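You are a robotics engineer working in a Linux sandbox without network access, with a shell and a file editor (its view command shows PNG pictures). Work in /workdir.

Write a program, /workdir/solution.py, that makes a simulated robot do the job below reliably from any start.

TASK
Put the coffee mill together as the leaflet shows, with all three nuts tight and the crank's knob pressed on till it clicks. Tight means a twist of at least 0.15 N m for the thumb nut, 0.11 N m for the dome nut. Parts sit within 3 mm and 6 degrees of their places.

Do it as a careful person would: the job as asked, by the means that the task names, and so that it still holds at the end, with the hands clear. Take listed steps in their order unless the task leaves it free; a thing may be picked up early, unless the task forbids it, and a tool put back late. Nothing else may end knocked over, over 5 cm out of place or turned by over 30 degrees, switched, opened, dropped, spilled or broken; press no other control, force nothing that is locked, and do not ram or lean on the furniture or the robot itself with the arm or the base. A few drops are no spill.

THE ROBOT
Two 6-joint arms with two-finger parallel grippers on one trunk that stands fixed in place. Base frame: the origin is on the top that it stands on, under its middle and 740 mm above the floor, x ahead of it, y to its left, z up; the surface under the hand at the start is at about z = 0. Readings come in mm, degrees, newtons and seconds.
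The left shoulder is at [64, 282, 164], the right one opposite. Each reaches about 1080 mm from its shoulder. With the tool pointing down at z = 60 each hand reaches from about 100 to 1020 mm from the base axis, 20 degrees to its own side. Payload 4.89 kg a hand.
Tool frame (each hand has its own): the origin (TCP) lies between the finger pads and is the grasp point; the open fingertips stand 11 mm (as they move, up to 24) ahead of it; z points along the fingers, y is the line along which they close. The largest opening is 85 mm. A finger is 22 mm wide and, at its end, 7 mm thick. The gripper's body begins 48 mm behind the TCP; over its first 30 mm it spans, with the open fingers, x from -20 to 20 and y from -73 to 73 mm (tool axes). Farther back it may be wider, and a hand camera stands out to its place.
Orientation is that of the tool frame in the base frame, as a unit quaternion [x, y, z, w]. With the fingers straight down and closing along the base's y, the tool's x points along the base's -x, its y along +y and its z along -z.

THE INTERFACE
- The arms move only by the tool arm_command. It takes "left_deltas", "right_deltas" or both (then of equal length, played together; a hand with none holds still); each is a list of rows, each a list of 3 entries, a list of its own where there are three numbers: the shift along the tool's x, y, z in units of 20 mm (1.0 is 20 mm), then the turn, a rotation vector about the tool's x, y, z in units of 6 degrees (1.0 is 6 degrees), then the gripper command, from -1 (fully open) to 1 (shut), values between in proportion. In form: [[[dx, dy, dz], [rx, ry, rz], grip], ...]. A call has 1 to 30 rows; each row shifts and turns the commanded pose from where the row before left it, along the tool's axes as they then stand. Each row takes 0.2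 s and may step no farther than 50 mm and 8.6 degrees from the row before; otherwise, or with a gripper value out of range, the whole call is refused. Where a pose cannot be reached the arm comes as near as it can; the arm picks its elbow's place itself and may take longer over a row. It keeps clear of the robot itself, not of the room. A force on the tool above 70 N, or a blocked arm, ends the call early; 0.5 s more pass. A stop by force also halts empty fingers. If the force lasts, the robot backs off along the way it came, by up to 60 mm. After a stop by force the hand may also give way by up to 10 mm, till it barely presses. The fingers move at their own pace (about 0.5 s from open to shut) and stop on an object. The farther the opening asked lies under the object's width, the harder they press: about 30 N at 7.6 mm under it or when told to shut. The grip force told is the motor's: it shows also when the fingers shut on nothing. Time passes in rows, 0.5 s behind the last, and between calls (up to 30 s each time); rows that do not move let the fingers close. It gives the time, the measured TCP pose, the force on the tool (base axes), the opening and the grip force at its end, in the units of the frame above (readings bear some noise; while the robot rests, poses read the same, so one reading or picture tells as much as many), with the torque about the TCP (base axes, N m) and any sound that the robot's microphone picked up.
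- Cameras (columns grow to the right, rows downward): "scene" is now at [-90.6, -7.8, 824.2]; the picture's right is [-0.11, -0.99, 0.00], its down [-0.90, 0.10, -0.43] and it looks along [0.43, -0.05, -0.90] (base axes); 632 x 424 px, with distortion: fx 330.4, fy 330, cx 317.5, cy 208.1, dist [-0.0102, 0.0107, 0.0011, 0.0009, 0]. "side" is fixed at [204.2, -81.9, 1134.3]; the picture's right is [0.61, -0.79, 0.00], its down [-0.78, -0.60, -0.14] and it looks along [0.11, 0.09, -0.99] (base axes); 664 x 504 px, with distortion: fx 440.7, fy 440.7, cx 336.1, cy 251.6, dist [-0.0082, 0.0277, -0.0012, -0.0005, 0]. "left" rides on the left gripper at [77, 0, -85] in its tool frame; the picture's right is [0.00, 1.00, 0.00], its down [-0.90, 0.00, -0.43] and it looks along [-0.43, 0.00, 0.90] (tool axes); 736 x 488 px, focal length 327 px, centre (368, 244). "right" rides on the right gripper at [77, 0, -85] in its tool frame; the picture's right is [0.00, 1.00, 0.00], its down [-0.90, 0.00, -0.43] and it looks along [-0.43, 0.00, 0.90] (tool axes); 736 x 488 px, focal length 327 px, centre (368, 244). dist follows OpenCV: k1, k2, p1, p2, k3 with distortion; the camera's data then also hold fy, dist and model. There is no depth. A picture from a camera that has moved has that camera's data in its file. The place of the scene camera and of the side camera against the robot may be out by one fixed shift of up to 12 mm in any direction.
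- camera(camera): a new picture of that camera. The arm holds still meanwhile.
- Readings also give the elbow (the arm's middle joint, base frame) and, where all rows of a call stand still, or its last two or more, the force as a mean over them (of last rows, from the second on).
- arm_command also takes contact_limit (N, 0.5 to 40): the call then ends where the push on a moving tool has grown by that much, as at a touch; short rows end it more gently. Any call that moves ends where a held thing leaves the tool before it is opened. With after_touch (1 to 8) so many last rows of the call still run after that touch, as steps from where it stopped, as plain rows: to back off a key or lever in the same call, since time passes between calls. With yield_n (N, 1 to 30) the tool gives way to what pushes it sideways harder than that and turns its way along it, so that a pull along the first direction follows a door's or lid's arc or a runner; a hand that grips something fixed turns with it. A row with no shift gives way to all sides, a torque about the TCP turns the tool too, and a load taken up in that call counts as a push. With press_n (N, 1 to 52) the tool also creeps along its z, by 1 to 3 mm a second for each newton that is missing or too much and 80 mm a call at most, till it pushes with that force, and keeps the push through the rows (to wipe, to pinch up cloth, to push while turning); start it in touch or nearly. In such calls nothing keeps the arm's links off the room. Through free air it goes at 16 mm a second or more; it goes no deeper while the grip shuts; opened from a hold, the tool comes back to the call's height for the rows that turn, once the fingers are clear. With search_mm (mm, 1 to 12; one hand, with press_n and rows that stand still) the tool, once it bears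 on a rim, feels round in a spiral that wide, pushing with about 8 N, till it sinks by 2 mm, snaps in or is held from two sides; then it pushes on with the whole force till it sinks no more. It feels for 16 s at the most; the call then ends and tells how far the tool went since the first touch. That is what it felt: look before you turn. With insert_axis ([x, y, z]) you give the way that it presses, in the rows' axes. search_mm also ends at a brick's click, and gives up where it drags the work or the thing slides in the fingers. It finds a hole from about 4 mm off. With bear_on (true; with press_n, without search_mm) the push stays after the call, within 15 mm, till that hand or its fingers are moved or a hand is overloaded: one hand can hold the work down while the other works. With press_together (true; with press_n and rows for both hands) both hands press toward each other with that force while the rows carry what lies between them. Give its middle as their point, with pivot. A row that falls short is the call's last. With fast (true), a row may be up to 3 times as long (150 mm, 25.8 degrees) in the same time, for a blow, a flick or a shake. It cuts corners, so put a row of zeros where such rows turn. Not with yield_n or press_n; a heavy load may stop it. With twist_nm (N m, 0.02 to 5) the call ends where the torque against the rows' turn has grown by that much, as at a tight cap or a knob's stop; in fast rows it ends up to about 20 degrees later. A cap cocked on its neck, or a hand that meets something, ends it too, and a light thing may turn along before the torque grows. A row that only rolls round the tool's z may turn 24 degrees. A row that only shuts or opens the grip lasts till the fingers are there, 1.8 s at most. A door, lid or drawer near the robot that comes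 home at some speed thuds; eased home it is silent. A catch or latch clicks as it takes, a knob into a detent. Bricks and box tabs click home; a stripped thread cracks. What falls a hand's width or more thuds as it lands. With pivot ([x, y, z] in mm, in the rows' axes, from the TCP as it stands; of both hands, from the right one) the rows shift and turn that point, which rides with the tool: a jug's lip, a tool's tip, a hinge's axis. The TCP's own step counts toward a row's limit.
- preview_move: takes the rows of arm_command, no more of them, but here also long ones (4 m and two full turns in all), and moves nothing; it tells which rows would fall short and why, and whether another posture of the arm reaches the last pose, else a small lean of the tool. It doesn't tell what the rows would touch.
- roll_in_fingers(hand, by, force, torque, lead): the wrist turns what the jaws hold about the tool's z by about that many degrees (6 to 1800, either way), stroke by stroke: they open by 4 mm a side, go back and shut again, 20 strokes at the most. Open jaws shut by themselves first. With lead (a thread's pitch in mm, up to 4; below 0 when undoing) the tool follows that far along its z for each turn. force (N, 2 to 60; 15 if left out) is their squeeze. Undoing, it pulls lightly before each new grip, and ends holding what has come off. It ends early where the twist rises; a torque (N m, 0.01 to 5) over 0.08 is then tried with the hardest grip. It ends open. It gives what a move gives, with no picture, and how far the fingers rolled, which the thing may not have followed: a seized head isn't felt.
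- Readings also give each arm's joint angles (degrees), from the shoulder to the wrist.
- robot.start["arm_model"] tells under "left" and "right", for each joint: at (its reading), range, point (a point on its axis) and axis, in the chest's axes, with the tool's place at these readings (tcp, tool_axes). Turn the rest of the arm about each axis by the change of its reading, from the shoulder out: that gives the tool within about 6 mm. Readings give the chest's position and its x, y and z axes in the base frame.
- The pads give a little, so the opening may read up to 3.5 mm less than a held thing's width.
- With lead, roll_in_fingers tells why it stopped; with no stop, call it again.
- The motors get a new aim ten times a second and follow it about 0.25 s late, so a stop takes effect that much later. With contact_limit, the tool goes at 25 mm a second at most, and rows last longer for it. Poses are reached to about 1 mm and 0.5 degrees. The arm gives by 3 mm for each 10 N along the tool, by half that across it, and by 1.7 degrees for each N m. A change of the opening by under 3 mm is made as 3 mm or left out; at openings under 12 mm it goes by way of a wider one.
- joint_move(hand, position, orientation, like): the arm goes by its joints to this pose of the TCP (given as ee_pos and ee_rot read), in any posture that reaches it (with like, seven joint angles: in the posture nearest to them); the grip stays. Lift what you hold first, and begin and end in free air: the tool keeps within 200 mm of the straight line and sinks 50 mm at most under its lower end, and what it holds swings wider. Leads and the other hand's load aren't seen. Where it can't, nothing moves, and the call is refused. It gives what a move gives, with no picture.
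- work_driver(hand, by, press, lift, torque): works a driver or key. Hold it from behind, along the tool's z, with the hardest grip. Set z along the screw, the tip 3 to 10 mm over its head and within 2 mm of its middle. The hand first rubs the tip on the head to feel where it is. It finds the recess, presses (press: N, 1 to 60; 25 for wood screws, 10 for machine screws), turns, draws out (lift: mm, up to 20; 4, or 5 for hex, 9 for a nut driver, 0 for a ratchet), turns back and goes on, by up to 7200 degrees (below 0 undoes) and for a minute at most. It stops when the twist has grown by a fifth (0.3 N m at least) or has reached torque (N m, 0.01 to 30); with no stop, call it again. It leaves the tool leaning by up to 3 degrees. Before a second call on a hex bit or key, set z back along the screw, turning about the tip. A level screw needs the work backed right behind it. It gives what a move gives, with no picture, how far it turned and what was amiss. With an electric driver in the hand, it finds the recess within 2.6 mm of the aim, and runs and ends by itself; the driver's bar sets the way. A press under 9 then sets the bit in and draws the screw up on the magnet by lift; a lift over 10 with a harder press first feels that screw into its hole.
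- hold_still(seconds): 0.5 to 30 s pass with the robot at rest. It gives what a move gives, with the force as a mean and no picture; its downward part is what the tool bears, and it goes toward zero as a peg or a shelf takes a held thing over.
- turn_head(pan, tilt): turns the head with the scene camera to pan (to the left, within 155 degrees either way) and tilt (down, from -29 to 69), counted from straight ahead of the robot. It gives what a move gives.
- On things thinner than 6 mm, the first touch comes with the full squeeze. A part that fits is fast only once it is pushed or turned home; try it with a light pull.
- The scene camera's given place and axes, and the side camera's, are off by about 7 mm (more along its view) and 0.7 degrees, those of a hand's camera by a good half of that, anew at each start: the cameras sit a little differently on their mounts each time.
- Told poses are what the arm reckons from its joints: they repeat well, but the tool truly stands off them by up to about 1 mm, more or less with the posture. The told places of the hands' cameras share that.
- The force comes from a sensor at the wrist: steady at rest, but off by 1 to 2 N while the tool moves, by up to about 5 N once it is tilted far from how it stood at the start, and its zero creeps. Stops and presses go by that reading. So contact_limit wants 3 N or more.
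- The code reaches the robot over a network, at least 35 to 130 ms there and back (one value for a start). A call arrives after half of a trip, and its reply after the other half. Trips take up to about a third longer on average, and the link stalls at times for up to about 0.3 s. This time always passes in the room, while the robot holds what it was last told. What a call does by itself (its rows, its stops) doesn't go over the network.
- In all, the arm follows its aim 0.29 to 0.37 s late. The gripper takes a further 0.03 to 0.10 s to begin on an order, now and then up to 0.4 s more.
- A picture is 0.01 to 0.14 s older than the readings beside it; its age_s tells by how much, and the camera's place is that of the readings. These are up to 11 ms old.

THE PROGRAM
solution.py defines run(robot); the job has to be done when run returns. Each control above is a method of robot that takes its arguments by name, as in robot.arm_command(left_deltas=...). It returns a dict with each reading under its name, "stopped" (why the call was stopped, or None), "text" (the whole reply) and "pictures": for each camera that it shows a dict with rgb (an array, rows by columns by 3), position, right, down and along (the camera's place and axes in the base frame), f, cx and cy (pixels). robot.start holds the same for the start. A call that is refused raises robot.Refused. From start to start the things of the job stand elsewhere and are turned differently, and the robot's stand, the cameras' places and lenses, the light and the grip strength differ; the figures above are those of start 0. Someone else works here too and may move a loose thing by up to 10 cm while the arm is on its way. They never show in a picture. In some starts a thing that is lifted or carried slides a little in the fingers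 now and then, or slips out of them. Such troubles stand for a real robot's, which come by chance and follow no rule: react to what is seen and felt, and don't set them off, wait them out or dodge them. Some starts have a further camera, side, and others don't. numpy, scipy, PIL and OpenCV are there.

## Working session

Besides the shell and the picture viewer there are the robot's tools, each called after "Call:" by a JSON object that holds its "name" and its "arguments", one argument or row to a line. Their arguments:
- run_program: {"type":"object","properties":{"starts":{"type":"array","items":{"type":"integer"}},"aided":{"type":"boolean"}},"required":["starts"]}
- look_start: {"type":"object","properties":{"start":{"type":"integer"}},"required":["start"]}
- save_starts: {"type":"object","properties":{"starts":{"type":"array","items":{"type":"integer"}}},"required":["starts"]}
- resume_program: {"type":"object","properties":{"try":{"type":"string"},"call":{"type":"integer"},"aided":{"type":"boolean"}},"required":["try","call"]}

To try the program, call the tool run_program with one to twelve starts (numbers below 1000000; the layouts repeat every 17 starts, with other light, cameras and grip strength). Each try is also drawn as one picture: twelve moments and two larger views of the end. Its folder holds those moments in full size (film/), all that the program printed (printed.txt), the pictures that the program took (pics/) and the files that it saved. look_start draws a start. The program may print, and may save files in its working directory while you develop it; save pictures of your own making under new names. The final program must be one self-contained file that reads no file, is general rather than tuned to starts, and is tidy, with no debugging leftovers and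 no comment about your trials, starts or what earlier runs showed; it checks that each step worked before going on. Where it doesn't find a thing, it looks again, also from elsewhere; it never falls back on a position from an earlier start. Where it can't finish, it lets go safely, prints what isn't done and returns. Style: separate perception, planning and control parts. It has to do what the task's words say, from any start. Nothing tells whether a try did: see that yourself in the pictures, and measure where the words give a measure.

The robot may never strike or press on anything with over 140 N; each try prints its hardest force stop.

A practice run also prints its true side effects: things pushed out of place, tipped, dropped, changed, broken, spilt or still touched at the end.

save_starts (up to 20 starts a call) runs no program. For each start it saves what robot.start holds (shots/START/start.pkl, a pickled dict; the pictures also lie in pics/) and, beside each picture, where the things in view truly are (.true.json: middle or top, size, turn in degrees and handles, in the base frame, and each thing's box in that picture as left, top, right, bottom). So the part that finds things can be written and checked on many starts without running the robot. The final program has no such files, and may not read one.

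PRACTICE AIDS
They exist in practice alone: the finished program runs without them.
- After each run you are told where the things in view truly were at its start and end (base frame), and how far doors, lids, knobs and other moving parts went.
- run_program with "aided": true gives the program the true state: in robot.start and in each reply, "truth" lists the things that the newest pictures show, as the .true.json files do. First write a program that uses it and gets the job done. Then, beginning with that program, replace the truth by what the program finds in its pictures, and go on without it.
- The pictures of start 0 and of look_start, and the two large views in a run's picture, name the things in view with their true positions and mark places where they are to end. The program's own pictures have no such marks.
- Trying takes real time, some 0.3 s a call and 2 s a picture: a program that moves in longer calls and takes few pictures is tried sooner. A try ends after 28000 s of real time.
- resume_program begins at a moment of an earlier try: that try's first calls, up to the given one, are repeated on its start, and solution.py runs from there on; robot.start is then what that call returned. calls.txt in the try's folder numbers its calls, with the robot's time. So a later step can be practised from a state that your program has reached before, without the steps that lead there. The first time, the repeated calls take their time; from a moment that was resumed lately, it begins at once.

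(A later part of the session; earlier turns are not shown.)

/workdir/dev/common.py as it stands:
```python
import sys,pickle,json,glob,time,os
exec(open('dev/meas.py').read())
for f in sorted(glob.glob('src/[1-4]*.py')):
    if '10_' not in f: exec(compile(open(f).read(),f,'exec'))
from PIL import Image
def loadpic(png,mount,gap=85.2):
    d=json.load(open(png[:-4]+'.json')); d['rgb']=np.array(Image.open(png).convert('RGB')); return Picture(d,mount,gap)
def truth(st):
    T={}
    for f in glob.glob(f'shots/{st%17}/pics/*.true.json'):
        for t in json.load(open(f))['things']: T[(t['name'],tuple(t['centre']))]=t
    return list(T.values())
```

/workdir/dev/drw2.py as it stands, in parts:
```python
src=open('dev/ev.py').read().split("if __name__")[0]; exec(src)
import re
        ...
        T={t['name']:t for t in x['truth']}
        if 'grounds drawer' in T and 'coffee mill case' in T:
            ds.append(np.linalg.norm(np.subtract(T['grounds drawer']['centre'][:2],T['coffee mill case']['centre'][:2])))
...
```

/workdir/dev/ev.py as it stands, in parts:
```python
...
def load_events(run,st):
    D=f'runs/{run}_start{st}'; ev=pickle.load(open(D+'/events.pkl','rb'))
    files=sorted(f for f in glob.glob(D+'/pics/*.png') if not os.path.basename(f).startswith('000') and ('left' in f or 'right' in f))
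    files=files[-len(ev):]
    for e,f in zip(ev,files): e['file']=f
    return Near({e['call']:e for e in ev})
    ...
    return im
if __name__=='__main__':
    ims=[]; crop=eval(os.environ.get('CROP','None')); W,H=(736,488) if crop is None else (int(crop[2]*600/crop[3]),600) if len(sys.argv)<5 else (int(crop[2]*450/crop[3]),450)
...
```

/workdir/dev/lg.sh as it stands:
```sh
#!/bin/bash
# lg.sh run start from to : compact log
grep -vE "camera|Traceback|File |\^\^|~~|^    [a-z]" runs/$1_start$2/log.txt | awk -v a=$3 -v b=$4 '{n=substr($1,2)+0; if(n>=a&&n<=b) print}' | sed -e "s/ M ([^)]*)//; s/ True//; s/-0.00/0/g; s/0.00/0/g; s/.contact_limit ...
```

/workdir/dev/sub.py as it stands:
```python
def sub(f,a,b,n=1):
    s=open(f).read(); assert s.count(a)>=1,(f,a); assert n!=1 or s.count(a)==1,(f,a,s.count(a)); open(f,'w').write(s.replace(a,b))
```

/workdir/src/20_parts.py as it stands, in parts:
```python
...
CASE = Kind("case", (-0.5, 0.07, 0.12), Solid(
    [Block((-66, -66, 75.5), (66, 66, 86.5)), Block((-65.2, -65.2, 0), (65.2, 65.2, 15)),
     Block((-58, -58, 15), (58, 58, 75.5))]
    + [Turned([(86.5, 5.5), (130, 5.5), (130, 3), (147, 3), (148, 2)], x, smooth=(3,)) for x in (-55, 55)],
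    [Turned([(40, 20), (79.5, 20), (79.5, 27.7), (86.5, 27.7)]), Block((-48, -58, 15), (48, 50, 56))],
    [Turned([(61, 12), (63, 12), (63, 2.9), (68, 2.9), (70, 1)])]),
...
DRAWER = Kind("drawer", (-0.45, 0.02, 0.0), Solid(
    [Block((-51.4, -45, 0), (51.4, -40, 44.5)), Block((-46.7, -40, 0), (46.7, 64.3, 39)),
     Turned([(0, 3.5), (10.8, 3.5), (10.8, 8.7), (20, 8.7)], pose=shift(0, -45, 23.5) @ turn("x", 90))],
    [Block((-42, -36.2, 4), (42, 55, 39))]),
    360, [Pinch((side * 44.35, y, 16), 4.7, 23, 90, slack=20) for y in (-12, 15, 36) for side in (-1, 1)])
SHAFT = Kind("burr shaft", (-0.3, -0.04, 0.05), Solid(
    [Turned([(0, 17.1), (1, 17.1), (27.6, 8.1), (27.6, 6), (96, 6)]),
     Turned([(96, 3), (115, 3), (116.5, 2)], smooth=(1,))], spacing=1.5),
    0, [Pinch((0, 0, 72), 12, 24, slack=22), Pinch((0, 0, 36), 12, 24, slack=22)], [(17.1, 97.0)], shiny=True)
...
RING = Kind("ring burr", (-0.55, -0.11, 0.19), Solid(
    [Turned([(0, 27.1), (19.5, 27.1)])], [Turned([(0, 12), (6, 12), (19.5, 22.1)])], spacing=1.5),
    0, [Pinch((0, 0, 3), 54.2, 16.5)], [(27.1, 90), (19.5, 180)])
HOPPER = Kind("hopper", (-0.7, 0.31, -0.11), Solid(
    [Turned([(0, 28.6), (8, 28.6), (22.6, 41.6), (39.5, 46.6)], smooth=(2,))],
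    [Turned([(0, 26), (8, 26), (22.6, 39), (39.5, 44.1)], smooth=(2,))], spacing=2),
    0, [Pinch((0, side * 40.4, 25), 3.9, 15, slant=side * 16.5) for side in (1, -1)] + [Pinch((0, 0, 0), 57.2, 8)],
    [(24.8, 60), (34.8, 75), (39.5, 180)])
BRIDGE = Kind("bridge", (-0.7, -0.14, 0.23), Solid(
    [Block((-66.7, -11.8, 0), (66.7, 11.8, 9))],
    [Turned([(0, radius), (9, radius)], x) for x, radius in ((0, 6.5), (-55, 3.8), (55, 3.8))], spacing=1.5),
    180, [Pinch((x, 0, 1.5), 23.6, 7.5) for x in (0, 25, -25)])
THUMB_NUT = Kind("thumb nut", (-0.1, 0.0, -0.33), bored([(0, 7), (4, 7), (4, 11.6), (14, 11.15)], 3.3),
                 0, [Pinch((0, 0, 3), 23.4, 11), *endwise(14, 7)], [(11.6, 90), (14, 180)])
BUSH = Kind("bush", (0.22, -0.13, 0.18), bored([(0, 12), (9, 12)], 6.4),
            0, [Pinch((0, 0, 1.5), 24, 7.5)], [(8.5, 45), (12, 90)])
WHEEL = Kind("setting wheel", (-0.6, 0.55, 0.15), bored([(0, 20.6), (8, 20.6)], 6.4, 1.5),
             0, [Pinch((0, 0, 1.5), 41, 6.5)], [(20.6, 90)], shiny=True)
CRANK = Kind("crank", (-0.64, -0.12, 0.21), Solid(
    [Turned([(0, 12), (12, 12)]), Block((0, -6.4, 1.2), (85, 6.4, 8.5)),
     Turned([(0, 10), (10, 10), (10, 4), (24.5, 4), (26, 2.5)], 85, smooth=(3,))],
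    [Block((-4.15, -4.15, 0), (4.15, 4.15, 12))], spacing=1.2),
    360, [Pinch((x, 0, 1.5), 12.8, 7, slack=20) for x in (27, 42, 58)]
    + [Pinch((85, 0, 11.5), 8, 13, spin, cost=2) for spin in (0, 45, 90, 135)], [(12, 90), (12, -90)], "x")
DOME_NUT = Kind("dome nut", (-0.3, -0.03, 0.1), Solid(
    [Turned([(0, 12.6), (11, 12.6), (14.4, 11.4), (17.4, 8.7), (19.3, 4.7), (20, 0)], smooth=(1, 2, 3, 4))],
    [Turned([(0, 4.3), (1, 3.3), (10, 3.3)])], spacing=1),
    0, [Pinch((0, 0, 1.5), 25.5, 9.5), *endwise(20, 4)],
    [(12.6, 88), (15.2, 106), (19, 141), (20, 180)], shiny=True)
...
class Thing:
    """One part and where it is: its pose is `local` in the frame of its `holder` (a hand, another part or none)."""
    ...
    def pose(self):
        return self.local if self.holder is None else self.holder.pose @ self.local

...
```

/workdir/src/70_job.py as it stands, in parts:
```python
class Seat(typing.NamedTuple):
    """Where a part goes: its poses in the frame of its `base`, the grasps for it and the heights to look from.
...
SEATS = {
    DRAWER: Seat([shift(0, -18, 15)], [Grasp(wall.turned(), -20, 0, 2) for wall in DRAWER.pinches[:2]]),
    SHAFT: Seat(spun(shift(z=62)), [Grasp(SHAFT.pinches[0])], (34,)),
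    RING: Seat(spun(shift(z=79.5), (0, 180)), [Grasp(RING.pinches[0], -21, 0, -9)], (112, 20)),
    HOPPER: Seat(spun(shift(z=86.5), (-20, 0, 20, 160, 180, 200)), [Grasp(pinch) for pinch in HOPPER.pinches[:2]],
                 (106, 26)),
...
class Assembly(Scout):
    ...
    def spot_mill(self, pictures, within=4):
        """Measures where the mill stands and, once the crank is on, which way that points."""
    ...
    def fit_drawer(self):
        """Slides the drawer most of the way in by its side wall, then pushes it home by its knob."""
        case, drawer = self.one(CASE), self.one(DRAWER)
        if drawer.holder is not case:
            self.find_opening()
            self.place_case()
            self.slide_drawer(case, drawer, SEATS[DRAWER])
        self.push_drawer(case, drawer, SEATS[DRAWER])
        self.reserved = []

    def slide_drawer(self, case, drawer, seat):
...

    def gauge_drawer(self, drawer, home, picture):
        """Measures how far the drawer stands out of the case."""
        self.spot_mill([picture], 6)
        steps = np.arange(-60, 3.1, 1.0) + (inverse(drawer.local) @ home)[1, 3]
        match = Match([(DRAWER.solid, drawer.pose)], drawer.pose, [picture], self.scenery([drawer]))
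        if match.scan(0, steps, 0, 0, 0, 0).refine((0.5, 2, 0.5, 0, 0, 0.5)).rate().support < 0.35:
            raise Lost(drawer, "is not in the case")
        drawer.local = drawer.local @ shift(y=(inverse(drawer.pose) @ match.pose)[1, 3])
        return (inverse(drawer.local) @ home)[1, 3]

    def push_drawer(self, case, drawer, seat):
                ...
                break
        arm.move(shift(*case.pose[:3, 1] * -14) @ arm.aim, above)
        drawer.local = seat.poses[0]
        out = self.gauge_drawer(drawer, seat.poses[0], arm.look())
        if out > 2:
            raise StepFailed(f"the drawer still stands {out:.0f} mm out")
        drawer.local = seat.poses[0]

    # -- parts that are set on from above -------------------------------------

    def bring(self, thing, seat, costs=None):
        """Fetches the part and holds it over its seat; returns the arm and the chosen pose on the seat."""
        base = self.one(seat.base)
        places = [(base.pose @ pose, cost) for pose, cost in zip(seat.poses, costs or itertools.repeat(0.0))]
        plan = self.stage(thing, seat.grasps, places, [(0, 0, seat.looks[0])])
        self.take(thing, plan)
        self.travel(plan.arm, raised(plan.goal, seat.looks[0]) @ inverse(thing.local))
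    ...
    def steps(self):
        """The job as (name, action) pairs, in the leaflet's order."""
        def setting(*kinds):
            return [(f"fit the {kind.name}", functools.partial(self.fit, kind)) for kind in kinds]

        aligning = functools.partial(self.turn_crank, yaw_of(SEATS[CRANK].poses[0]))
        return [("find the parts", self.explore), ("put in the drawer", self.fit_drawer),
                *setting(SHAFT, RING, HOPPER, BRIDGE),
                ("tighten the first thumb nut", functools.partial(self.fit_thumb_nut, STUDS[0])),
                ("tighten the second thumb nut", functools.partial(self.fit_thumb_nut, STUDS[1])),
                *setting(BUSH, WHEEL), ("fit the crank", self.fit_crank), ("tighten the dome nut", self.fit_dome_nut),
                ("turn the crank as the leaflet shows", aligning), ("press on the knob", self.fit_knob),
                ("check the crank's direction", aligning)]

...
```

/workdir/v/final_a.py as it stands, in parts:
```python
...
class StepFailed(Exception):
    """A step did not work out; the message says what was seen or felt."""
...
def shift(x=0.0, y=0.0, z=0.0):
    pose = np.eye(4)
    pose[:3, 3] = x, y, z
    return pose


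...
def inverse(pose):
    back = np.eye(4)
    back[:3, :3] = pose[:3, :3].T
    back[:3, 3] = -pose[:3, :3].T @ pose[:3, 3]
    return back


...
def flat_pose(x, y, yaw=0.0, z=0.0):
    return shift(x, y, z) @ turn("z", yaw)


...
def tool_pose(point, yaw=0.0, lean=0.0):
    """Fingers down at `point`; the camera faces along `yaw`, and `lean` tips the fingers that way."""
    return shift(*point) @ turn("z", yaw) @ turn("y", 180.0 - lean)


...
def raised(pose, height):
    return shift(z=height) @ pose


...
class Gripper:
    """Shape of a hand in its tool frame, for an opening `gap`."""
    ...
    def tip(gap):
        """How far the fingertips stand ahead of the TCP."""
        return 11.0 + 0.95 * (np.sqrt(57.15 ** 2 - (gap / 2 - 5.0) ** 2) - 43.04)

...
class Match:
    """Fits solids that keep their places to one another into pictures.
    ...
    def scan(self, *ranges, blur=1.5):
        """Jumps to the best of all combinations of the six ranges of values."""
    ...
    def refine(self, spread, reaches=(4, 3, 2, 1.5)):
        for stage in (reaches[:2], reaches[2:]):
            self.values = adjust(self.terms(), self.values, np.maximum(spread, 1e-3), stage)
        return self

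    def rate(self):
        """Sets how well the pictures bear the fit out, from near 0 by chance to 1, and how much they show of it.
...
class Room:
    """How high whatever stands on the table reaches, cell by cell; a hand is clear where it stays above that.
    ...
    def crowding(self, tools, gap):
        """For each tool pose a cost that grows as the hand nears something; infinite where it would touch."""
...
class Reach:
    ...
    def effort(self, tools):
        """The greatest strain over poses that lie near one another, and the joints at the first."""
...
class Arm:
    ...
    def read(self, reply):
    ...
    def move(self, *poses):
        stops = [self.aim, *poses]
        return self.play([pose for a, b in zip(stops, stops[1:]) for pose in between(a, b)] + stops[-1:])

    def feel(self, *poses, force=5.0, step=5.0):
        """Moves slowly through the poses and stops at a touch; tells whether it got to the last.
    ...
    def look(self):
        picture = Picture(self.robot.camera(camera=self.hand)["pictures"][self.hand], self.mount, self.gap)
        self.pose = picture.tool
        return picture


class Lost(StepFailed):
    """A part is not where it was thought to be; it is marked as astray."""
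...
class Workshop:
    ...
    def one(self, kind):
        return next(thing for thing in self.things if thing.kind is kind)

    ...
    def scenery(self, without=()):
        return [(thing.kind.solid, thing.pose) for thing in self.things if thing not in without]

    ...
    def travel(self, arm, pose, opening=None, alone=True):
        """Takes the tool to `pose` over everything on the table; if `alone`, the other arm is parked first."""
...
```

```bash
cd /workdir; cat > /tmp/a.py <<'E'
src=open('dev/ev.py').read().split("if __name__")[0]; exec(src)
print(DRAWER.solid.low,DRAWER.solid.high,CASE.solid.low,CASE.solid.high)
ev=load_events('019','123')
for call,x in sorted(ev.items()):
    if not x['truth']: continue
    T={t['name']:t for t in x['truth']}
    if 'grounds drawer' in T and 'coffee mill case' in T:
        print(call,T['coffee mill case']['centre'],T['coffee mill case']['yaw'],round(np.linalg.norm(np.subtract(T['grounds drawer']['centre'][:2],T['coffee mill case']['centre'][:2])),1))
E
python3 /tmp/a.py | tail -42; grep CHECKPOINT runs/019_start123/log.txt; grep -n "^DRAWER" -B1 -A12 src/20_parts.py; grep -n "^CASE" -B1 -A16 src/20_parts.py
```

```text
387 [244.0, -83.0, 74.0] 109.0 22.5
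389 [244.0, -83.0, 74.0] 109.0 22.5
391 [244.0, -83.0, 74.0] 109.0 22.5
393 [244.0, -83.0, 74.0] 109.0 22.5
395 [244.0, -83.0, 74.0] 109.0 22.5
397 [244.0, -83.0, 74.0] 109.0 22.5
399 [244.0, -83.0, 74.0] 109.0 22.5
403 [244.0, -83.0, 74.0] 109.0 22.5
405 [244.0, -83.0, 74.0] 109.0 22.5
407 [244.0, -83.0, 74.0] 109.0 22.5
409 [244.0, -83.0, 74.0] 109.0 22.5
411 [244.0, -83.0, 74.0] 109.0 22.5
413 [244.0, -83.0, 74.0] 109.0 22.5
415 [244.0, -83.0, 74.0] 109.0 22.5
419 [244.0, -83.0, 74.0] 109.0 22.5
421 [244.0, -83.0, 74.0] 109.0 22.5
423 [244.0, -83.0, 74.0] 109.0 22.5
425 [244.0, -83.0, 74.0] 109.0 22.5
427 [244.0, -83.0, 74.0] 109.0 22.5
429 [244.0, -83.0, 74.0] 109.0 22.5
431 [244.0, -83.0, 74.0] 109.0 22.5
435 [244.0, -83.0, 74.0] 109.0 22.5
437 [244.0, -83.0, 74.0] 109.0 22.5
439 [244.0, -83.0, 74.0] 109.0 22.5
441 [244.0, -83.0, 74.0] 109.0 22.5
443 [244.0, -83.0, 74.0] 109.0 22.5
445 [244.0, -83.0, 74.0] 109.0 22.5
447 [244.0, -83.0, 74.0] 109.0 22.5
451 [244.0, -83.0, 74.0] 109.0 22.5
453 [244.0, -83.0, 74.0] 109.0 22.5
455 [244.0, -83.0, 74.0] 109.0 22.5
457 [244.0, -83.0, 74.0] 109.0 22.5
459 [244.0, -83.0, 74.0] 109.0 22.5
461 [244.0, -83.0, 74.0] 109.0 22.5
463 [244.0, -83.0, 74.0] 109.0 22.5
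467 [244.0, -83.0, 74.0] 109.0 22.5
469 [244.0, -83.0, 74.0] 109.0 22.5
471 [244.0, -83.0, 74.0] 109.0 22.5
473 [244.0, -83.0, 74.0] 109.0 22.5
475 [244.0, -83.0, 74.0] 109.0 22.5
477 [244.0, -83.0, 74.0] 109.0 22.5
479 [244.0, -83.0, 74.0] 109.0 22.5
[40 116s] CHECKPOINT parts
[74 219s] CHECKPOINT drawer
[95 262s] CHECKPOINT shaft
[108 288s] CHECKPOINT burr
[122 312s] CHECKPOINT hopper
[136 333s] CHECKPOINT bridge
[168 455s] CHECKPOINT first
[214 595s] CHECKPOINT second
[225 616s] CHECKPOINT bush
[237 642s] CHECKPOINT wheel
[284 774s] CHECKPOINT crank
[325 926s] CHECKPOINT dome
[333 942s] CHECKPOINT shows2
118-
119:DRAWER = Kind("drawer", (-0.45, 0.02, 0.0), Solid(
120-    [Block((-51.4, -45, 0), (51.4, -40, 44.5)), Block((-46.7, -40, 0), (46.7, 64.3, 39)),
121-     Turned([(0, 3.5), (10.8, 3.5), (10.8, 8.7), (20, 8.7)], pose=shift(0, -45, 23.5) @ turn("x", 90))],
122-    [Block((-42, -36.2, 4), (42, 55, 39))]),
123-    360, [Pinch((side * 44.35, y, 16), 4.7, 23, 90, slack=20) for y in (-12, 15, 36) for side in (-1, 1)])
124-
125-SHAFT = Kind("burr shaft", (-0.3, -0.04, 0.05), Solid(
126-    [Turned([(0, 17.1), (1, 17.1), (27.6, 8.1), (27.6, 6), (96, 6)]),
127-     Turned([(96, 3), (115, 3), (116.5, 2)], smooth=(1,))], spacing=1.5),
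128-    0, [Pinch((0, 0, 72), 12, 24, slack=22), Pinch((0, 0, 36), 12, 24, slack=22)], [(17.1, 97.0)], shiny=True)
129-
130-SQUARE = Solid([Block((-3.8, -3.8, 96), (3.8, 3.8, 106.5))], spacing=0.6)
131-
110-
111:CASE = Kind("case", (-0.5, 0.07, 0.12), Solid(
112-    [Block((-66, -66, 75.5), (66, 66, 86.5)), Block((-65.2, -65.2, 0), (65.2, 65.2, 15)),
113-     Block((-58, -58, 15), (58, 58, 75.5))]
114-    + [Turned([(86.5, 5.5), (130, 5.5), (130, 3), (147, 3), (148, 2)], x, smooth=(3,)) for x in (-55, 55)],
115-    [Turned([(40, 20), (79.5, 20), (79.5, 27.7), (86.5, 27.7)]), Block((-48, -58, 15), (48, 50, 56))],
116-    [Turned([(61, 12), (63, 12), (63, 2.9), (68, 2.9), (70, 1)])]),
117-    360, [Pinch((0, side * 41.3, 72.5), 49.3, 14, slack=16) for side in (-1, 1)])
118-
119-DRAWER = Kind("drawer", (-0.45, 0.02, 0.0), Solid(
120-    [Block((-51.4, -45, 0), (51.4, -40, 44.5)), Block((-46.7, -40, 0), (46.7, 64.3, 39)),
121-     Turned([(0, 3.5), (10.8, 3.5), (10.8, 8.7), (20, 8.7)], pose=shift(0, -45, 23.5) @ turn("x", 90))],
122-    [Block((-42, -36.2, 4), (42, 55, 39))]),
123-    360, [Pinch((side * 44.35, y, 16), 4.7, 23, 90, slack=20) for y in (-12, 15, 36) for side in (-1, 1)])
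124-
125-SHAFT = Kind("burr shaft", (-0.3, -0.04, 0.05), Solid(
126-    [Turned([(0, 17.1), (1, 17.1), (27.6, 8.1), (27.6, 6), (96, 6)]),
127-     Turned([(96, 3), (115, 3), (116.5, 2)], smooth=(1,))], spacing=1.5),
```

```bash
cd /workdir; python3 /tmp/a.py | head -40; dev/lg.sh 019 123 168 214 210
```

```text
[-51.4 -65.    0. ] [51.4 64.3 44.5] [-66. -66.   0.] [ 66.  66. 148.]
4 [238.0, -101.0, 74.0] 112.0 196.9
6 [238.0, -101.0, 74.0] 112.0 196.9
8 [238.0, -101.0, 74.0] 112.0 196.9
10 [238.0, -101.0, 74.0] 112.0 196.9
12 [238.0, -101.0, 74.0] 112.0 196.9
14 [238.0, -101.0, 74.0] 112.0 196.9
17 [238.0, -101.0, 74.0] 112.0 196.9
19 [238.0, -101.0, 74.0] 112.0 196.9
21 [238.0, -101.0, 74.0] 112.0 196.9
23 [238.0, -101.0, 74.0] 112.0 196.9
25 [238.0, -101.0, 74.0] 112.0 196.9
27 [238.0, -101.0, 74.0] 112.0 196.9
29 [238.0, -101.0, 74.0] 112.0 196.9
31 [238.0, -101.0, 74.0] 112.0 196.9
33 [238.0, -101.0, 74.0] 112.0 196.9
36 [238.0, -101.0, 74.0] 112.0 196.9
38 [238.0, -101.0, 74.0] 112.0 196.9
40 [238.0, -101.0, 74.0] 112.0 196.9
43 [238.0, -101.0, 74.0] 112.0 196.9
46 [238.0, -101.0, 74.0] 112.0 196.9
48 [238.0, -101.0, 74.0] 112.0 196.9
51 [238.0, -101.0, 74.0] 112.0 196.9
53 [238.0, -101.0, 74.0] 112.0 196.9
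58 [238.0, -101.0, 74.0] 112.0 196.9
61 [238.0, -101.0, 74.0] 112.0 196.9
63 [238.0, -101.0, 74.0] 112.0 139.1
70 [238.0, -101.0, 74.0] 112.0 57.9
74 [234.0, -103.0, 74.0] 112.0 19.3
77 [234.0, -103.0, 74.0] 112.0 19.3
80 [234.0, -103.0, 74.0] 112.0 19.3
82 [234.0, -103.0, 74.0] 112.0 19.3
86 [234.0, -103.0, 74.0] 112.0 19.3
89 [234.0, -103.0, 74.0] 112.0 19.3
91 [234.0, -103.0, 74.0] 112.0 19.3
95 [234.0, -103.0, 74.0] 112.0 19.3
97 [234.0, -103.0, 74.0] 112.0 19.3
100 [234.0, -103.0, 74.0] 112.0 19.3
102 [234.0, -103.0, 74.0] 112.0 19.3
104 [234.0, -103.0, 74.0] 112.0 19.3
[168 455s] r 3  pos (212.4 -52.3 223.7) F (1.0 0.2 -0.1) gap 41.2
[168 455s] CHECKPOINT first
[168 455s] TAKE thumb nut left cost 4.5 lean -24 touch 11.0 yaw -45>-90 from (207 283 -0) to (330 125 0) cpu 133
[169 462s] r 18  pos (419.4 -460.8 380.6) F (0.6 1.3 0.1) gap 41.2
[170 467s] l 16  pos (209.1 282.3 66.2) F (-1.9 -1.7 2.1) gap 41.6
[171 467s]     spot thumb nut change (-0.80 1.46 0.03 0 0 0) at (205.9 284.3 -0.0) sup 0.88/1.00
[172 469s] l 9 {cl: 8.0} pos (207.5 282.5 28.3) F (-2.2 -2.0 1.9) gap 41.6
[173 471s] l 1  pos (207.5 282.5 28.3) F (-2.3 -2.3 1.9) gap 22.4
[174 471s]     gauge_gripped thumb nut None change (0.77 0.07 0.34 0 0 0) at (205.6 285.1 -0.3) sup 0.77/0.72
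[175 475s] l 12  pos (330.7 122.8 52.1) F (-1.9 -0.3 -0.1) gap 22.4
[176 475s]     gauge_carried thumb nut 0.1 change (-0.06 0.03 -0.01 0 0 0) at (331.6 126.5 23.6) sup 0.72/0.98 0.76/0.98 0.74/0.98
[177 477s] l 7 {cl: 4.0} pos (329.9 121.2 28.0) F (-1.2 -1.0 1.1) gap 22.4 | ROW 7 : touch
[178 478s] l 1  pos (329.9 121.2 27.9) F (-1.4 -0.6 0.5) gap 41.2
[178 478s] TAKE thumb nut left cost 1.0 lean 0.0 touch 11.0 yaw -90>-158 from (330 125 0) to (255 -154 139) cpu 134
[179 481s] l 10  pos (330.1 125.9 67.0) F (-0.6 -0.8 0.7) gap 41.2
[180 481s]     spot thumb nut change (0.42 -0.02 0 0 0 0) at (330.7 125.0 0.0) sup 0.72/1.00
[181 484s] l 9 {cl: 8.0} pos (330.1 124.7 27.2) F (-0.4 -0.7 1.3) gap 41.2
[182 485s] l 1  pos (330.1 124.7 27.2) F (-0.4 -0.3 1.3) gap 22.4
[183 485s]     gauge_gripped thumb nut None change (0.06 -0.04 0 0 0 0) at (330.5 125.0 -0.2) sup 0.83/0.70
[184 490s] l 19  pos (253.5 -154.5 193.2) F (-0.7 -0.5 0.9) gap 22.4
[185 492s] hold r 0 {'seconds': 1.0} pos (419.5 -460.6 380.6) F (0.7 1.3 -0.1) gap 41.2
[186 492s]     gauge_carried thumb nut 0.1 change (-0.04 0.05 0.04 0 0.01 0) at (254.9 -154.5 165.6) sup 0.71/0.97 0.75/0.97 0.73/0.97
[186 492s]     spot case change (-3.22 -1.00 -1.36 0 0 -3.20) at (231.0 -104.6 -1.2) sup 0.70/1.00
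[187 496s] l 13  pos (253.7 -154.6 192.6) F (-0.5 -0.6 0.6) gap 22.4
[188 496s]     gauge_carried thumb nut 0.1 change (-0.03 0.02 -0.01 0 0.01 0) at (254.3 -155.2 165.1) sup 0.64/0.97 0.65/0.97 0.65/0.97
[188 496s]     spot case change (-0.47 0.28 -0.63 0 0 0.01) at (230.5 -104.3 -1.8) sup 0.67/1.00
[189 498s] l 4 {cl: 4.0} pos (248.5 -155.8 180.1) F (-0.9 -0.8 0.9) gap 22.4
[190 498s]     gauge_carried thumb nut 0.1 change (0.03 -0.01 0.02 0 0.01 0) at (248.7 -156.8 152.7) sup 0.69/0.97 0.72/0.97 0.71/0.97
[190 498s]     spot case change (-0.06 0.04 -0.16 0 0 0.02) at (230.5 -104.3 -1.9) sup 0.68/1.00
[191 501s] l 5 {cl: 4.0} pos (248.2 -155.0 172.0) F (-0.7 -0.8 2.2) gap 22.0 | ROW 4 : touch
[191 501s]     STANDOFF thumb nut 7.7
[192 508s] l 30 {'press_n': 4, 'insert_axis': '(0.01 0 1.00)'} pos (247.9 -156.1 171.2) F (-0.8 -3.2 5.0) gap 22.0
[193 510s] l 10 {'press_n': 4, 'insert_axis': '(0.01 0 1.00)'} pos (248.0 -155.3 171.0) F (-0.6 -0.8 4.3) gap 22.0
[194 511s] l 1  pos (248.0 -155.2 171.1) F (-0.1 -1.6 -6.5) gap 22.0
[195 513s] hold r 0 {'seconds': 1.0} pos (419.5 -460.7 380.6) F (0.7 1.5 0.1) gap 41.2
[196 514s] l 2  pos (248.0 -155.3 171.0) F (-1.3 -0.5 2.8) gap 22.0
[197 518s] l 16  pos (248.3 -155.0 169.1) F (-1.0 -1.1 0.9) gap 33.2
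[198 523s] l 16 {'twist_nm': 0.09} pos (248.1 -155.5 168.4) F (0.0 -1.2 1.0) gap 22.0
[199 527s] l 16  pos (248.1 -155.5 167.9) F (-0.7 -0.8 0.8) gap 33.2
[200 533s] l 16 {'twist_nm': 0.09} pos (248.0 -155.4 167.2) F (-0.4 -1.5 -1.5) gap 22.4
[201 537s] l 16  pos (248.3 -155.4 168.4) F (-0.8 -0.6 0.9) gap 33.2
[202 542s] l 16 {'twist_nm': 0.09} pos (248.2 -155.3 167.7) F (-0.6 -0.9 0.7) gap 22.0
[203 547s] l 16  pos (248.4 -155.5 166.7) F (-1.0 -1.0 0.9) gap 33.2
[204 552s] l 16 {'twist_nm': 0.09} pos (248.4 -155.4 165.7) F (-0.7 -1.4 0.8) gap 22.4
[205 556s] l 16  pos (248.6 -155.6 165.5) F (-0.7 -0.5 1.2) gap 33.2
[206 562s] l 16 {'twist_nm': 0.09} pos (248.5 -155.5 164.5) F (-1.1 -4.3 0.9) gap 22.0
[207 566s] l 16  pos (248.0 -155.5 164.5) F (-0.5 -0.9 0.7) gap 33.2
[208 571s] l 16 {'twist_nm': 0.09} pos (248.0 -155.4 163.8) F (-1.2 -0.2 1.3) gap 22.0 | ROW 16 : the torque grew by the amount asked; the commanded pose is now the measured one
[209 575s] l 14  pos (248.2 -155.5 165.4) F (-0.5 -1.1 0.7) gap 33.2
[210 576s] l 16 {'twist_nm': 0.09} pos (248.0 -155.7 165.5) F (-0.5 -0.8 0.4) gap 22.4 | ROW 5 : the torque grew by the amount asked; the commanded pose is now the measured one
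[211 578s] l 5  pos (248.1 -155.7 165.3) F (-1.2 -0.6 0.8) gap 33.2
[212 593s] roll l 0 {'by': 1800, 'force': 15, 'torque': 0.22, 'lead': 1.0} pos (248.2 -155.6 165.2) F (-0.8 -0.9 0.7) gap 36.4 | fingers rolled: 41.0 / strokes: 2 / stopped: the twist at the wrist rose to the t
[213 594s] l 1  pos (248.2 -155.6 165.1) F (-0.6 -1.0 0.7) gap 41.2
[214 595s] l 3  pos (248.1 -155.3 225.5) F (-0.6 -0.4 0.6) gap 41.2
[214 595s] CHECKPOINT second
[214 595s] TAKE bush left cost 1.5 lean 0.0 touch 7.5 yaw 45>-41 from (430 200 -0) to (230 -104 137) cpu 137
```

```bash
cd /workdir; python3 /tmp/a.py | sed -n 41,85p | awk '{print $1,$2,$3,$5,$6}' | tr '\n' ';'; echo; dev/lg.sh 019 123 137 168 260
```

```text
108 [234.0, -103.0, 112.0 19.3;111 [234.0, -103.0, 112.0 19.3;114 [234.0, -103.0, 112.0 19.3;116 [234.0, -103.0, 112.0 19.3;118 [234.0, -103.0, 112.0 19.3;122 [234.0, -103.0, 112.0 19.3;125 [234.0, -103.0, 112.0 19.3;128 [234.0, -103.0, 112.0 19.3;130 [234.0, -103.0, 112.0 19.3;132 [234.0, -103.0, 112.0 19.3;136 [234.0, -103.0, 112.0 19.3;138 [234.0, -103.0, 112.0 19.3;141 [234.0, -103.0, 112.0 19.3;144 [234.0, -103.0, 112.0 19.3;146 [234.0, -103.0, 112.0 19.3;148 [234.0, -103.0, 112.0 19.3;171 [231.0, -104.0, 109.0 19.0;174 [231.0, -104.0, 109.0 19.0;176 [231.0, -104.0, 109.0 19.0;180 [231.0, -104.0, 109.0 19.0;183 [231.0, -104.0, 109.0 19.0;186 [231.0, -104.0, 109.0 19.0;188 [231.0, -104.0, 109.0 19.0;190 [231.0, -104.0, 109.0 19.0;216 [231.0, -103.0, 109.0 19.0;219 [231.0, -103.0, 109.0 19.0;221 [231.0, -103.0, 109.0 19.0;225 [231.0, -103.0, 109.0 19.0;228 [231.0, -103.0, 109.0 19.0;231 [231.0, -103.0, 109.0 19.0;233 [231.0, -103.0, 109.0 19.0;237 [231.0, -103.0, 109.0 19.0;239 [231.0, -103.0, 109.0 19.0;241 [231.0, -103.0, 109.0 19.0;243 [231.0, -103.0, 109.0 19.0;245 [244.0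, -83.0, 109.0 22.5;248 [244.0, -83.0, 109.0 22.5;250 [244.0, -83.0, 109.0 22.5;253 [244.0, -83.0, 109.0 22.5;255 [244.0, -83.0, 109.0 22.5;257 [244.0, -83.0, 109.0 22.5;259 [244.0, -83.0, 109.0 22.5;262 [244.0, -83.0, 109.0 22.5;267 [244.0, -83.0, 109.0 22.5;269 [244.0, -83.0, 109.0 22.5;
[137 338s] r 15  pos (485.2 117.5 68.4) F (0.7 0.1 -0.2) gap 41.6
[138 338s]     spot thumb nut change (-0.17 0.51 0.03 0 0 0) at (484.5 119.1 0.1) sup 0.86/1.00
[139 340s] r 9 {cl: 8.0} pos (484.9 119.6 27.4) F (0.6 0.9 0.7) gap 41.6
[140 342s] r 1  pos (484.9 119.6 27.5) F (0.4 1.1 0.7) gap 22.4
[141 342s]     gauge_gripped thumb nut None change (-0.18 0.05 0 0 0 0) at (485.4 119.2 0.4) sup 0.81/0.70
[142 346s] r 15  pos (213.6 -52.5 194.4) F (1.3 0.4 -0.1) gap 22.4
[143 348s] hold r 0 {'seconds': 1.0} pos (213.6 -52.5 194.5) F (1.2 0.7 -0.2) gap 22.4
[144 348s]     gauge_carried thumb nut 0.0 change (0.01 -0.01 -0.04 0 -0.02 0) at (213.8 -53.4 167.1) sup 0.87/0.98 0.86/0.98 0.86/0.98
[144 348s]     spot case change (0.11 0.17 0.78 0 0 -0.04) at (234.1 -103.6 0.5) sup 0.73/0.51
[145 352s] r 15  pos (213.4 -52.5 194.3) F (0.7 0.4 -0.4) gap 22.4
[146 352s]     gauge_carried thumb nut 0.1 change (-0.05 -0.03 0.03 0 0.01 0) at (212.8 -52.8 167.0) sup 0.81/0.97 0.82/0.97 0.83/0.97
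[146 352s]     spot case change (0.07 -0.06 -0.20 0 0 0.11) at (234.2 -103.6 0.3) sup 0.68/0.86
[147 354s] r 3 {cl: 4.0} pos (214.4 -52.1 183.2) F (1.1 0.8 -0.4) gap 22.4
[148 354s]     gauge_carried thumb nut 0.1 change (0 -0.01 0.06 0 0.02 0) at (214.0 -52.7 155.9) sup 0.76/0.97 0.78/0.97 0.78/0.97
[148 354s]     spot case change (0.02 0.01 -0.08 0 0 0.04) at (234.2 -103.6 0.2) sup 0.67/0.81
[149 356s] r 5 {cl: 4.0} pos (213.6 -51.7 172.6) F (0.5 0.1 1.2) gap 22.4 | ROW 5 : touch
[149 356s]     STANDOFF thumb nut 6.0
[150 363s] r 30 {'press_n': 4, 'insert_axis': '(0 0.01 1.00)'} pos (212.2 -51.6 172.1) F (0.8 4.3 2.6) gap 22.4
[151 366s] r 10 {'press_n': 4, 'insert_axis': '(0 0.01 1.00)'} pos (213.0 -51.3 171.5) F (0.2 -0.2 3.0) gap 22.4
[152 367s] r 1  pos (212.9 -51.5 171.7) F (1.3 0.3 -8.1) gap 22.4
[153 368s] hold r 0 {'seconds': 1.0} pos (213.0 -51.5 171.7) F (0.6 -0.9 -9.1) gap 22.4
[154 370s] r 2  pos (212.9 -51.3 171.5) F (-0.8 0.2 2.4) gap 22.4
[155 374s] r 16  pos (212.9 -52.0 169.6) F (1.0 0.2 0.3) gap 33.2
[156 381s] r 16 {'twist_nm': 0.09} pos (212.5 -52.1 168.7) F (1.2 1.1 -2.8) gap 22.0
[157 385s] r 16  pos (212.7 -52.5 169.9) F (0.4 0.8 0.4) gap 33.2
[158 390s] r 16 {'twist_nm': 0.09} pos (212.9 -51.8 169.1) F (0.8 1.0 0.0) gap 22.0
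[159 395s] r 16  pos (212.9 -52.5 167.8) F (0.8 0.1 -0.5) gap 33.2
[160 401s] r 16 {'twist_nm': 0.09} pos (212.6 -52.1 167.5) F (1.4 1.8 -0.1) gap 22.0
[161 406s] r 16  pos (212.7 -52.2 167.4) F (1.1 1.4 0.4) gap 33.2
[162 411s] r 16 {'twist_nm': 0.09} pos (212.6 -51.9 166.4) F (0.8 1.2 0.0) gap 22.0
[163 415s] r 16  pos (212.6 -52.4 166.2) F (0.9 1.4 -0.4) gap 33.2
[164 421s] r 16 {'twist_nm': 0.09} pos (212.3 -52.3 165.6) F (1.1 1.7 -3.1) gap 22.0
[165 425s] r 12  pos (212.5 -52.0 166.5) F (0.9 1.1 -0.3) gap 33.2
[166 452s] roll r 0 {'by': 1800, 'force': 15, 'torque': 0.22, 'lead': 1.0} pos (212.3 -52.1 163.2) F (0.9 0.7 -0.4) gap 34.0 | fingers rolled: 289.0 / strokes: 4 / stopped: the twist at the wrist rose to the torque asked for
[167 453s] r 1  pos (212.3 -52.2 163.2) F (0.9 0.8 -0.3) gap 41.2
[168 455s] r 3  pos (212.4 -52.3 223.7) F (1.0 0.2 -0.1) gap 41.2
[168 455s] CHECKPOINT first
[168 455s] TAKE thumb nut left cost 4.5 lean -24 touch 11.0 yaw -45>-90 from (207 283 -0) to (330 125 0) cpu 133
```

```bash
cd /workdir; grep -n "^class Thing" -A50 src/20_parts.py; sed -n 60,130p src/65_scout.py; sed -n 60,110p dev/fake.py
```

```text
177:class Thing:
178-    """One part and where it is: its pose is `local` in the frame of its `holder` (a hand, another part or none)."""
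179-
180-    def __init__(self, kind, pose):
181-        self.kind, self.holder, self.local = kind, None, pose
182-        self.astray, self.misses, self.slides = False, [], 0
183-
184-    @property
185-    def pose(self):
186-        return self.local if self.holder is None else self.holder.pose @ self.local
187-
188-    def hand_to(self, holder, pose=None):
189-        pose = self.pose if pose is None else pose
190-        self.holder, self.local = holder, pose if holder is None else inverse(holder.pose) @ pose
191-
192-    def lose(self):
193-        """Notes that it is somewhere on the table round its last place, and has to be found again."""
194-        if self.holder is None:
195-            self.misses.append(self.pose[:2, 3])
196-        self.hand_to(None, raised(self.pose, -apply(self.pose, self.kind.solid.skin)[:, 2].min()))
197-        self.astray = True
198-
199-    @property
200-    def footing(self):
201-        """The level frame on the table under it."""
202-        return flat_pose(*self.pose[:2, 3], tool_yaw(self.pose))
203-
204-    @property
205-    def upright(self):
206-        return self.pose[2, 2] > 0.95
            kinds = missing
        raise StepFailed("not found: " + ", ".join(kind.name for kind in kinds))

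    def explore(self):
        """Finds all parts, and whatever else stands on the table."""
        self.things, self.fixed = [], Room.round_robot(TALL)
        for arm in self.arms:
            arm.move(raised(arm.aim, max(0.0, arm.parking[2, 3] - arm.aim[2, 3])), arm.parking)
        pictures = self.survey()
        for arm in self.arms:
            calibrate_on_fingers([picture for picture in pictures if picture.mount is arm.mount])
        self.discover([CASE], Overview(pictures, *self.TABLE))
        self.fixed = Room.round_robot(obstacle_heights(pictures, self.things, Room.CHART))
        self.calibrate()
        self.discover(KINDS[1:], Overview(pictures, *self.TABLE))
        self.fixed = Room.round_robot(obstacle_heights(pictures, self.things, Room.CHART))
        self.depth = max(self.depth, *(thing.pose[0, 3] + 75 for thing in self.things))

    def calibrate(self):
        """Learns how each hand's camera sits, from the case seen at three turns of the wrist."""
        case = self.one(CASE)
        for arm in sorted(self.arms, key=lambda arm: arm.parked):
            pictures = self.look_round(arm, (*case.pose[:2, 3], 210))
            calibrate_on_fingers(pictures)
            if not self.spot(case, pictures, 10):
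                raise StepFailed("the case is no longer in its place")
            pose = calibrate_on_solid(pictures, CASE.solid, case.pose, [])
            case.local = flat_pose(*pose[:2, 3], yaw_of(pose), pose[2, 3])

    def find_opening(self):
        """Looks at the case from the side, to tell the face with the drawer's opening from the opposite one."""
        case, contrasts = self.one(CASE), {}
        for flip in (0, 180):
            face = case.pose @ turn("z", flip) @ shift(y=-58)
            options = [(face @ turn("z", bearing) @ tool_pose((0, -away, z), 90, lean), abs(bearing) / 20 + z / 50)
                       for bearing in range(-45, 46, 15) for away, z in ((130, 165), (90, 165), (150, 230))
                       for lean in (0, 15)]
            arm = self.go_to_any(options, 85)
            if arm:
                picture = arm.look()
                self.spot(case, [picture], 6)
                contrasts[flip] = lintel_contrast(picture, case.pose @ turn("z", flip))
        if not contrasts:
            raise StepFailed("no hand can look at the case's front or back")
        case.local = case.local @ turn("z", max((0, 180), key=lambda flip: contrasts.get(flip, 0.33)))

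    def find_again(self, thing):
        """Looks for a part round its last place, then all over the table, and takes note of others that have moved."""
        place = np.clip(thing.pose[:2, 3], *self.TABLE)
        searches = [(lambda: self.look_over(place + [(-50, -60), (60, 0), (-50, 60)]), (place - 170, place + 170)),
                    (self.survey, self.TABLE), (lambda: self.look_over(self.CLOSER), self.TABLE)]
        for look, (low, high) in searches:
            overview = Overview(look(), low, high)
            moved = [part for part in self.things if part is not thing and part.holder is None
                     and np.all((low < part.pose[:2, 3]) & (part.pose[:2, 3] < high))
                     and overview.pictures and not self.spot(part, overview.pictures, 6)]
            for part in [thing] + moved if overview.pictures else ():
                self.locate(part, overview, moved)
            if not thing.astray:
                return self.examine(thing)
        raise StepFailed(f"the {thing.kind.name} is nowhere to be seen")

    def locate(self, thing, overview, doubtful):
        group, before = self.group(thing), thing.pose
        known = [part for part in self.things if part not in group and part.holder not in self.arms
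                 and not (part in doubtful and part.kind is not thing.kind)]
        fitted = [(part.kind.solid, inverse(before) @ part.pose) for part in group[1:]]
        pose = overview.find(thing.kind, known, thing.kind.rests_toward(before)[-1], fitted, thing.misses)
        if pose is not None:
            flipped = thing.kind is CASE and abs(wrap(yaw_of(pose) - yaw_of(before))) > 90
            thing.local, thing.astray = pose @ turn("z", 180 * flipped), False
    def bare_share(p,things,chart):
        share,views=fixed_from_truth(r.start['truth'],things)
        for t in true[:]:
            if not any(k.kind is t.kind for k in things): share[chart.cells(apply(t.pose,t.kind.solid.skin))]=0
        return share,views
    lintel_contrast=lambda p,pose:log('   SIDE',round(yaw_of(pose))) or 0.3*(abs(wrap(yaw_of(pose)-yaw_of(Dev.shop.one(CASE).pose)))<90)
    Overview.find=find; Workshop.spot=spot; Workshop.grip=grip; t0=time.time(); print(st,end=' '); run(r); print('   cpu',round(time.time()-t0))
_grip=Workshop.grip; _jaws=Arm.jaws; FAKE=True
Workshop.gauge_carried=lambda s,*a,**k:0.0; Workshop.gauge_gripped=lambda s,*a,**k:None
def _rate(m): m.support=m.share=m.merit=0.7; return m
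Match.scan=lambda m,*a,**k:m; Match.refine=lambda m,*a,**k:m; Match.rate=_rate
square_angle=lambda pose,*a:float(int(pose[0,3]*77)%90-45)
_st=Assembly.standoff; Assembly.standoff=lambda s,*a:_st(s,*a)+6
calibrate_on_fingers=lambda p:None; calibrate_on_solid=lambda p,s,pose,o:pose
checkpoint=lambda *a:None
likeliest_lie=lambda kind,place,*a:type("M",(),dict(support=0))
_feel=Arm.feel
Arm.feel=lambda a,*p,**k:_feel(a,*p,**k) and not(a.opening==0 and a.gap==0 and k.get('force')==4.0)
if __name__=='__main__':
    D='/tmp/fk'+os.environ.get('K',''); os.makedirs(D,exist_ok=True); os.chdir(D); open('log.txt','w')
    for st in (map(int,sys.argv[1:]) if sys.argv[1:] else range(17)): fake_run(st)
```

```bash
cd /workdir; cp -r src src_021; python3 - <<'E'
exec(open('dev/sub.py').read())
f='src/70_job.py'
s=open(f).read()
a=s.index("    def gauge_drawer(");b=s.index("    # -- parts that are set on from above")
new='''    def gauge_drawer(self, drawer, picture):
        """Measures how far the drawer stands out of the case; None if it is not seen there."""
        self.spot_mill([picture], 6)
        home = SEATS[DRAWER].poses[0]
        match = Match([(DRAWER.solid, drawer.holder.pose @ home)], drawer.holder.pose, [picture],
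                      self.scenery([drawer]))
        if match.scan(0, np.arange(-60, 3.1, 1.0), 0, 0, 0, 0).refine((0.5, 2, 0.5, 0, 0, 0.5)).rate().support < 0.35:
            return None
        out = -(inverse(drawer.holder.pose @ home) @ match.pose)[1, 3]
        drawer.local = shift(y=-out) @ home
        return out

    def close_drawer(self):
        """Pushes on the drawer's knob till a look shows that it is home; tells whether it was seen in the case."""
        case, drawer = self.one(CASE), self.one(DRAWER)

        def way(yaw, lean):
            back, start, end = (case.pose @ tool_pose((0, y, 32), yaw, lean) @ shift(z=-Gripper.tip(0))
                                for y in (-145, drawer.local[1, 3] - 87, -90.5))
            return raised(back, 70), start, end

        room = self.room([drawer])
        reaches, stances = self.reaches(room), [(-90, -20), (-90, -35), (90, 30), (90, 10)]
        costs = [rank + min(room.crowding(way(*stance), 0).max(), 10) for rank, stance in enumerate(stances)]
        pushes = [(reaches[arm].effort(way(*stance))[0] + arm.parked + cost, arm, stance)
                  for arm in self.arms for cost, stance in zip(costs, stances)]
        _, arm, stance = min(pushes, key=lambda push: push[0])
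        self.travel(arm, way(*stance)[0], 0)
        for allowed in (1.0, 1.5, 2.0):
            out = self.gauge_drawer(drawer, arm.look())
            if out is None or out < allowed:
                return out is not None
            above, start, end = way(*stance)
            if not arm.feel(raised(start, 50), start, force=8.0):
                raise StepFailed("the fingers met something before the drawer")
            for _ in range(3):
                if arm.feel(end, force=10.0, step=3.0) or np.linalg.norm(arm.pose[:3, 3] - end[:3, 3]) < 5:
                    break
            arm.move(shift(*case.pose[:3, 1] * -14) @ arm.aim, above)
        raise StepFailed("the drawer does not go home")

    def check_drawer(self):
        """Closes the drawer again if it has slid out while the mill was worked on."""
        if not self.close_drawer():
            raise StepFailed("the drawer is not to be seen in the case")

'''
open(f,'w').write(s[:a]+new+s[b:])
sub(f,'''            self.slide_drawer(case, drawer, SEATS[DRAWER])
        self.push_drawer(case, drawer, SEATS[DRAWER])
''','''            self.slide_drawer(case, drawer, SEATS[DRAWER])
        if not self.close_drawer():
            raise Lost(drawer, "is not in the case")
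''')
sub(f,'DRAWER: Seat([shift(0, -18, 15)]','DRAWER: Seat([shift(0, -19, 15)]')
sub(f,'''("check the crank's direction", aligning)]''','''("check the crank's direction", aligning), ("check that the drawer is shut", self.check_drawer)]''')
E
grep -n "SEATS\[DRAWER\]" src/*.py; grep -n "^HOPPER" -A6 src/20_parts.py
cat > /tmp/b.py <<'E'
exec(open('dev/common.py').read())
exec(open('src/70_job.py').read().split("class Assembly")[0])
case=Thing(CASE,flat_pose(400,0,20))
mill=[case]+[Thing(k,case.pose@SEATS[k].poses[0]) for k in (SHAFT,RING,HOPPER,BRIDGE,THUMB_NUT,BUSH,WHEEL,CRANK,DOME_NUT)]
for things in ([case],mill):
    room=Room(np.zeros(Room.CHART.shape,np.float32),things,700)
    for yaw,lean in [(-90, -20), (-90, -35), (90, 30), (90, 10)]:
        w=[case.pose @ tool_pose((0, y, 32), yaw, lean) @ shift(z=-Gripper.tip(0)) for y in (-145,-106,-90.5)]
        w[0]=raised(w[0],70)
        print(yaw,lean,room.crowding(w,0).round(2),'camera',[(inverse(case.pose)@x@Gripper.CAMERA)[1:3,3].round() for x in w])
E
python3 /tmp/b.py
```

```text
src/70_job.py:93:            if not any(hold[0] < 1.5 for grasp in SEATS[DRAWER].grasps
src/70_job.py:128:            self.slide_drawer(case, drawer, SEATS[DRAWER])
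src/70_job.py:159:        home = SEATS[DRAWER].poses[0]
136:HOPPER = Kind("hopper", (-0.7, 0.31, -0.11), Solid(
137-    [Turned([(0, 28.6), (8, 28.6), (22.6, 41.6), (39.5, 46.6)], smooth=(2,))],
138-    [Turned([(0, 26), (8, 26), (22.6, 39), (39.5, 44.1)], smooth=(2,))], spacing=2),
139-    0, [Pinch((0, side * 40.4, 25), 3.9, 15, slant=side * 16.5) for side in (1, -1)] + [Pinch((0, 0, 0), 57.2, 8)],
140-    [(24.8, 60), (34.8, 75), (39.5, 180)])
141-
142-BRIDGE = Kind("bridge", (-0.7, -0.14, 0.23), Solid(
-90 -20 [0.   0.   0.31] camera [array([-110.,  231.]), array([-71., 161.]), array([-55., 161.])]
-90 -35 [0.   0.   0.21] camera [array([-145.,  236.]), array([-106.,  166.]), array([-90., 166.])]
90 30 [0.   0.   0.24] camera [array([-266.,  158.]), array([-227.,   88.]), array([-212.,   88.])]
90 10 [0.   0.   0.55] camera [array([-240.,  196.]), array([-201.,  126.]), array([-185.,  126.])]
-90 -20 [0.   0.   0.31] camera [array([-110.,  231.]), array([-71., 161.]), array([-55., 161.])]
-90 -35 [0.   0.   0.21] camera [array([-145.,  236.]), array([-106.,  166.]), array([-90., 166.])]
90 30 [0.   0.   0.24] camera [array([-266.,  158.]), array([-227.,   88.]), array([-212.,   88.])]
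90 10 [0.   0.   0.55] camera [array([-240.,  196.]), array([-201.,  126.]), array([-185.,  126.])]
```

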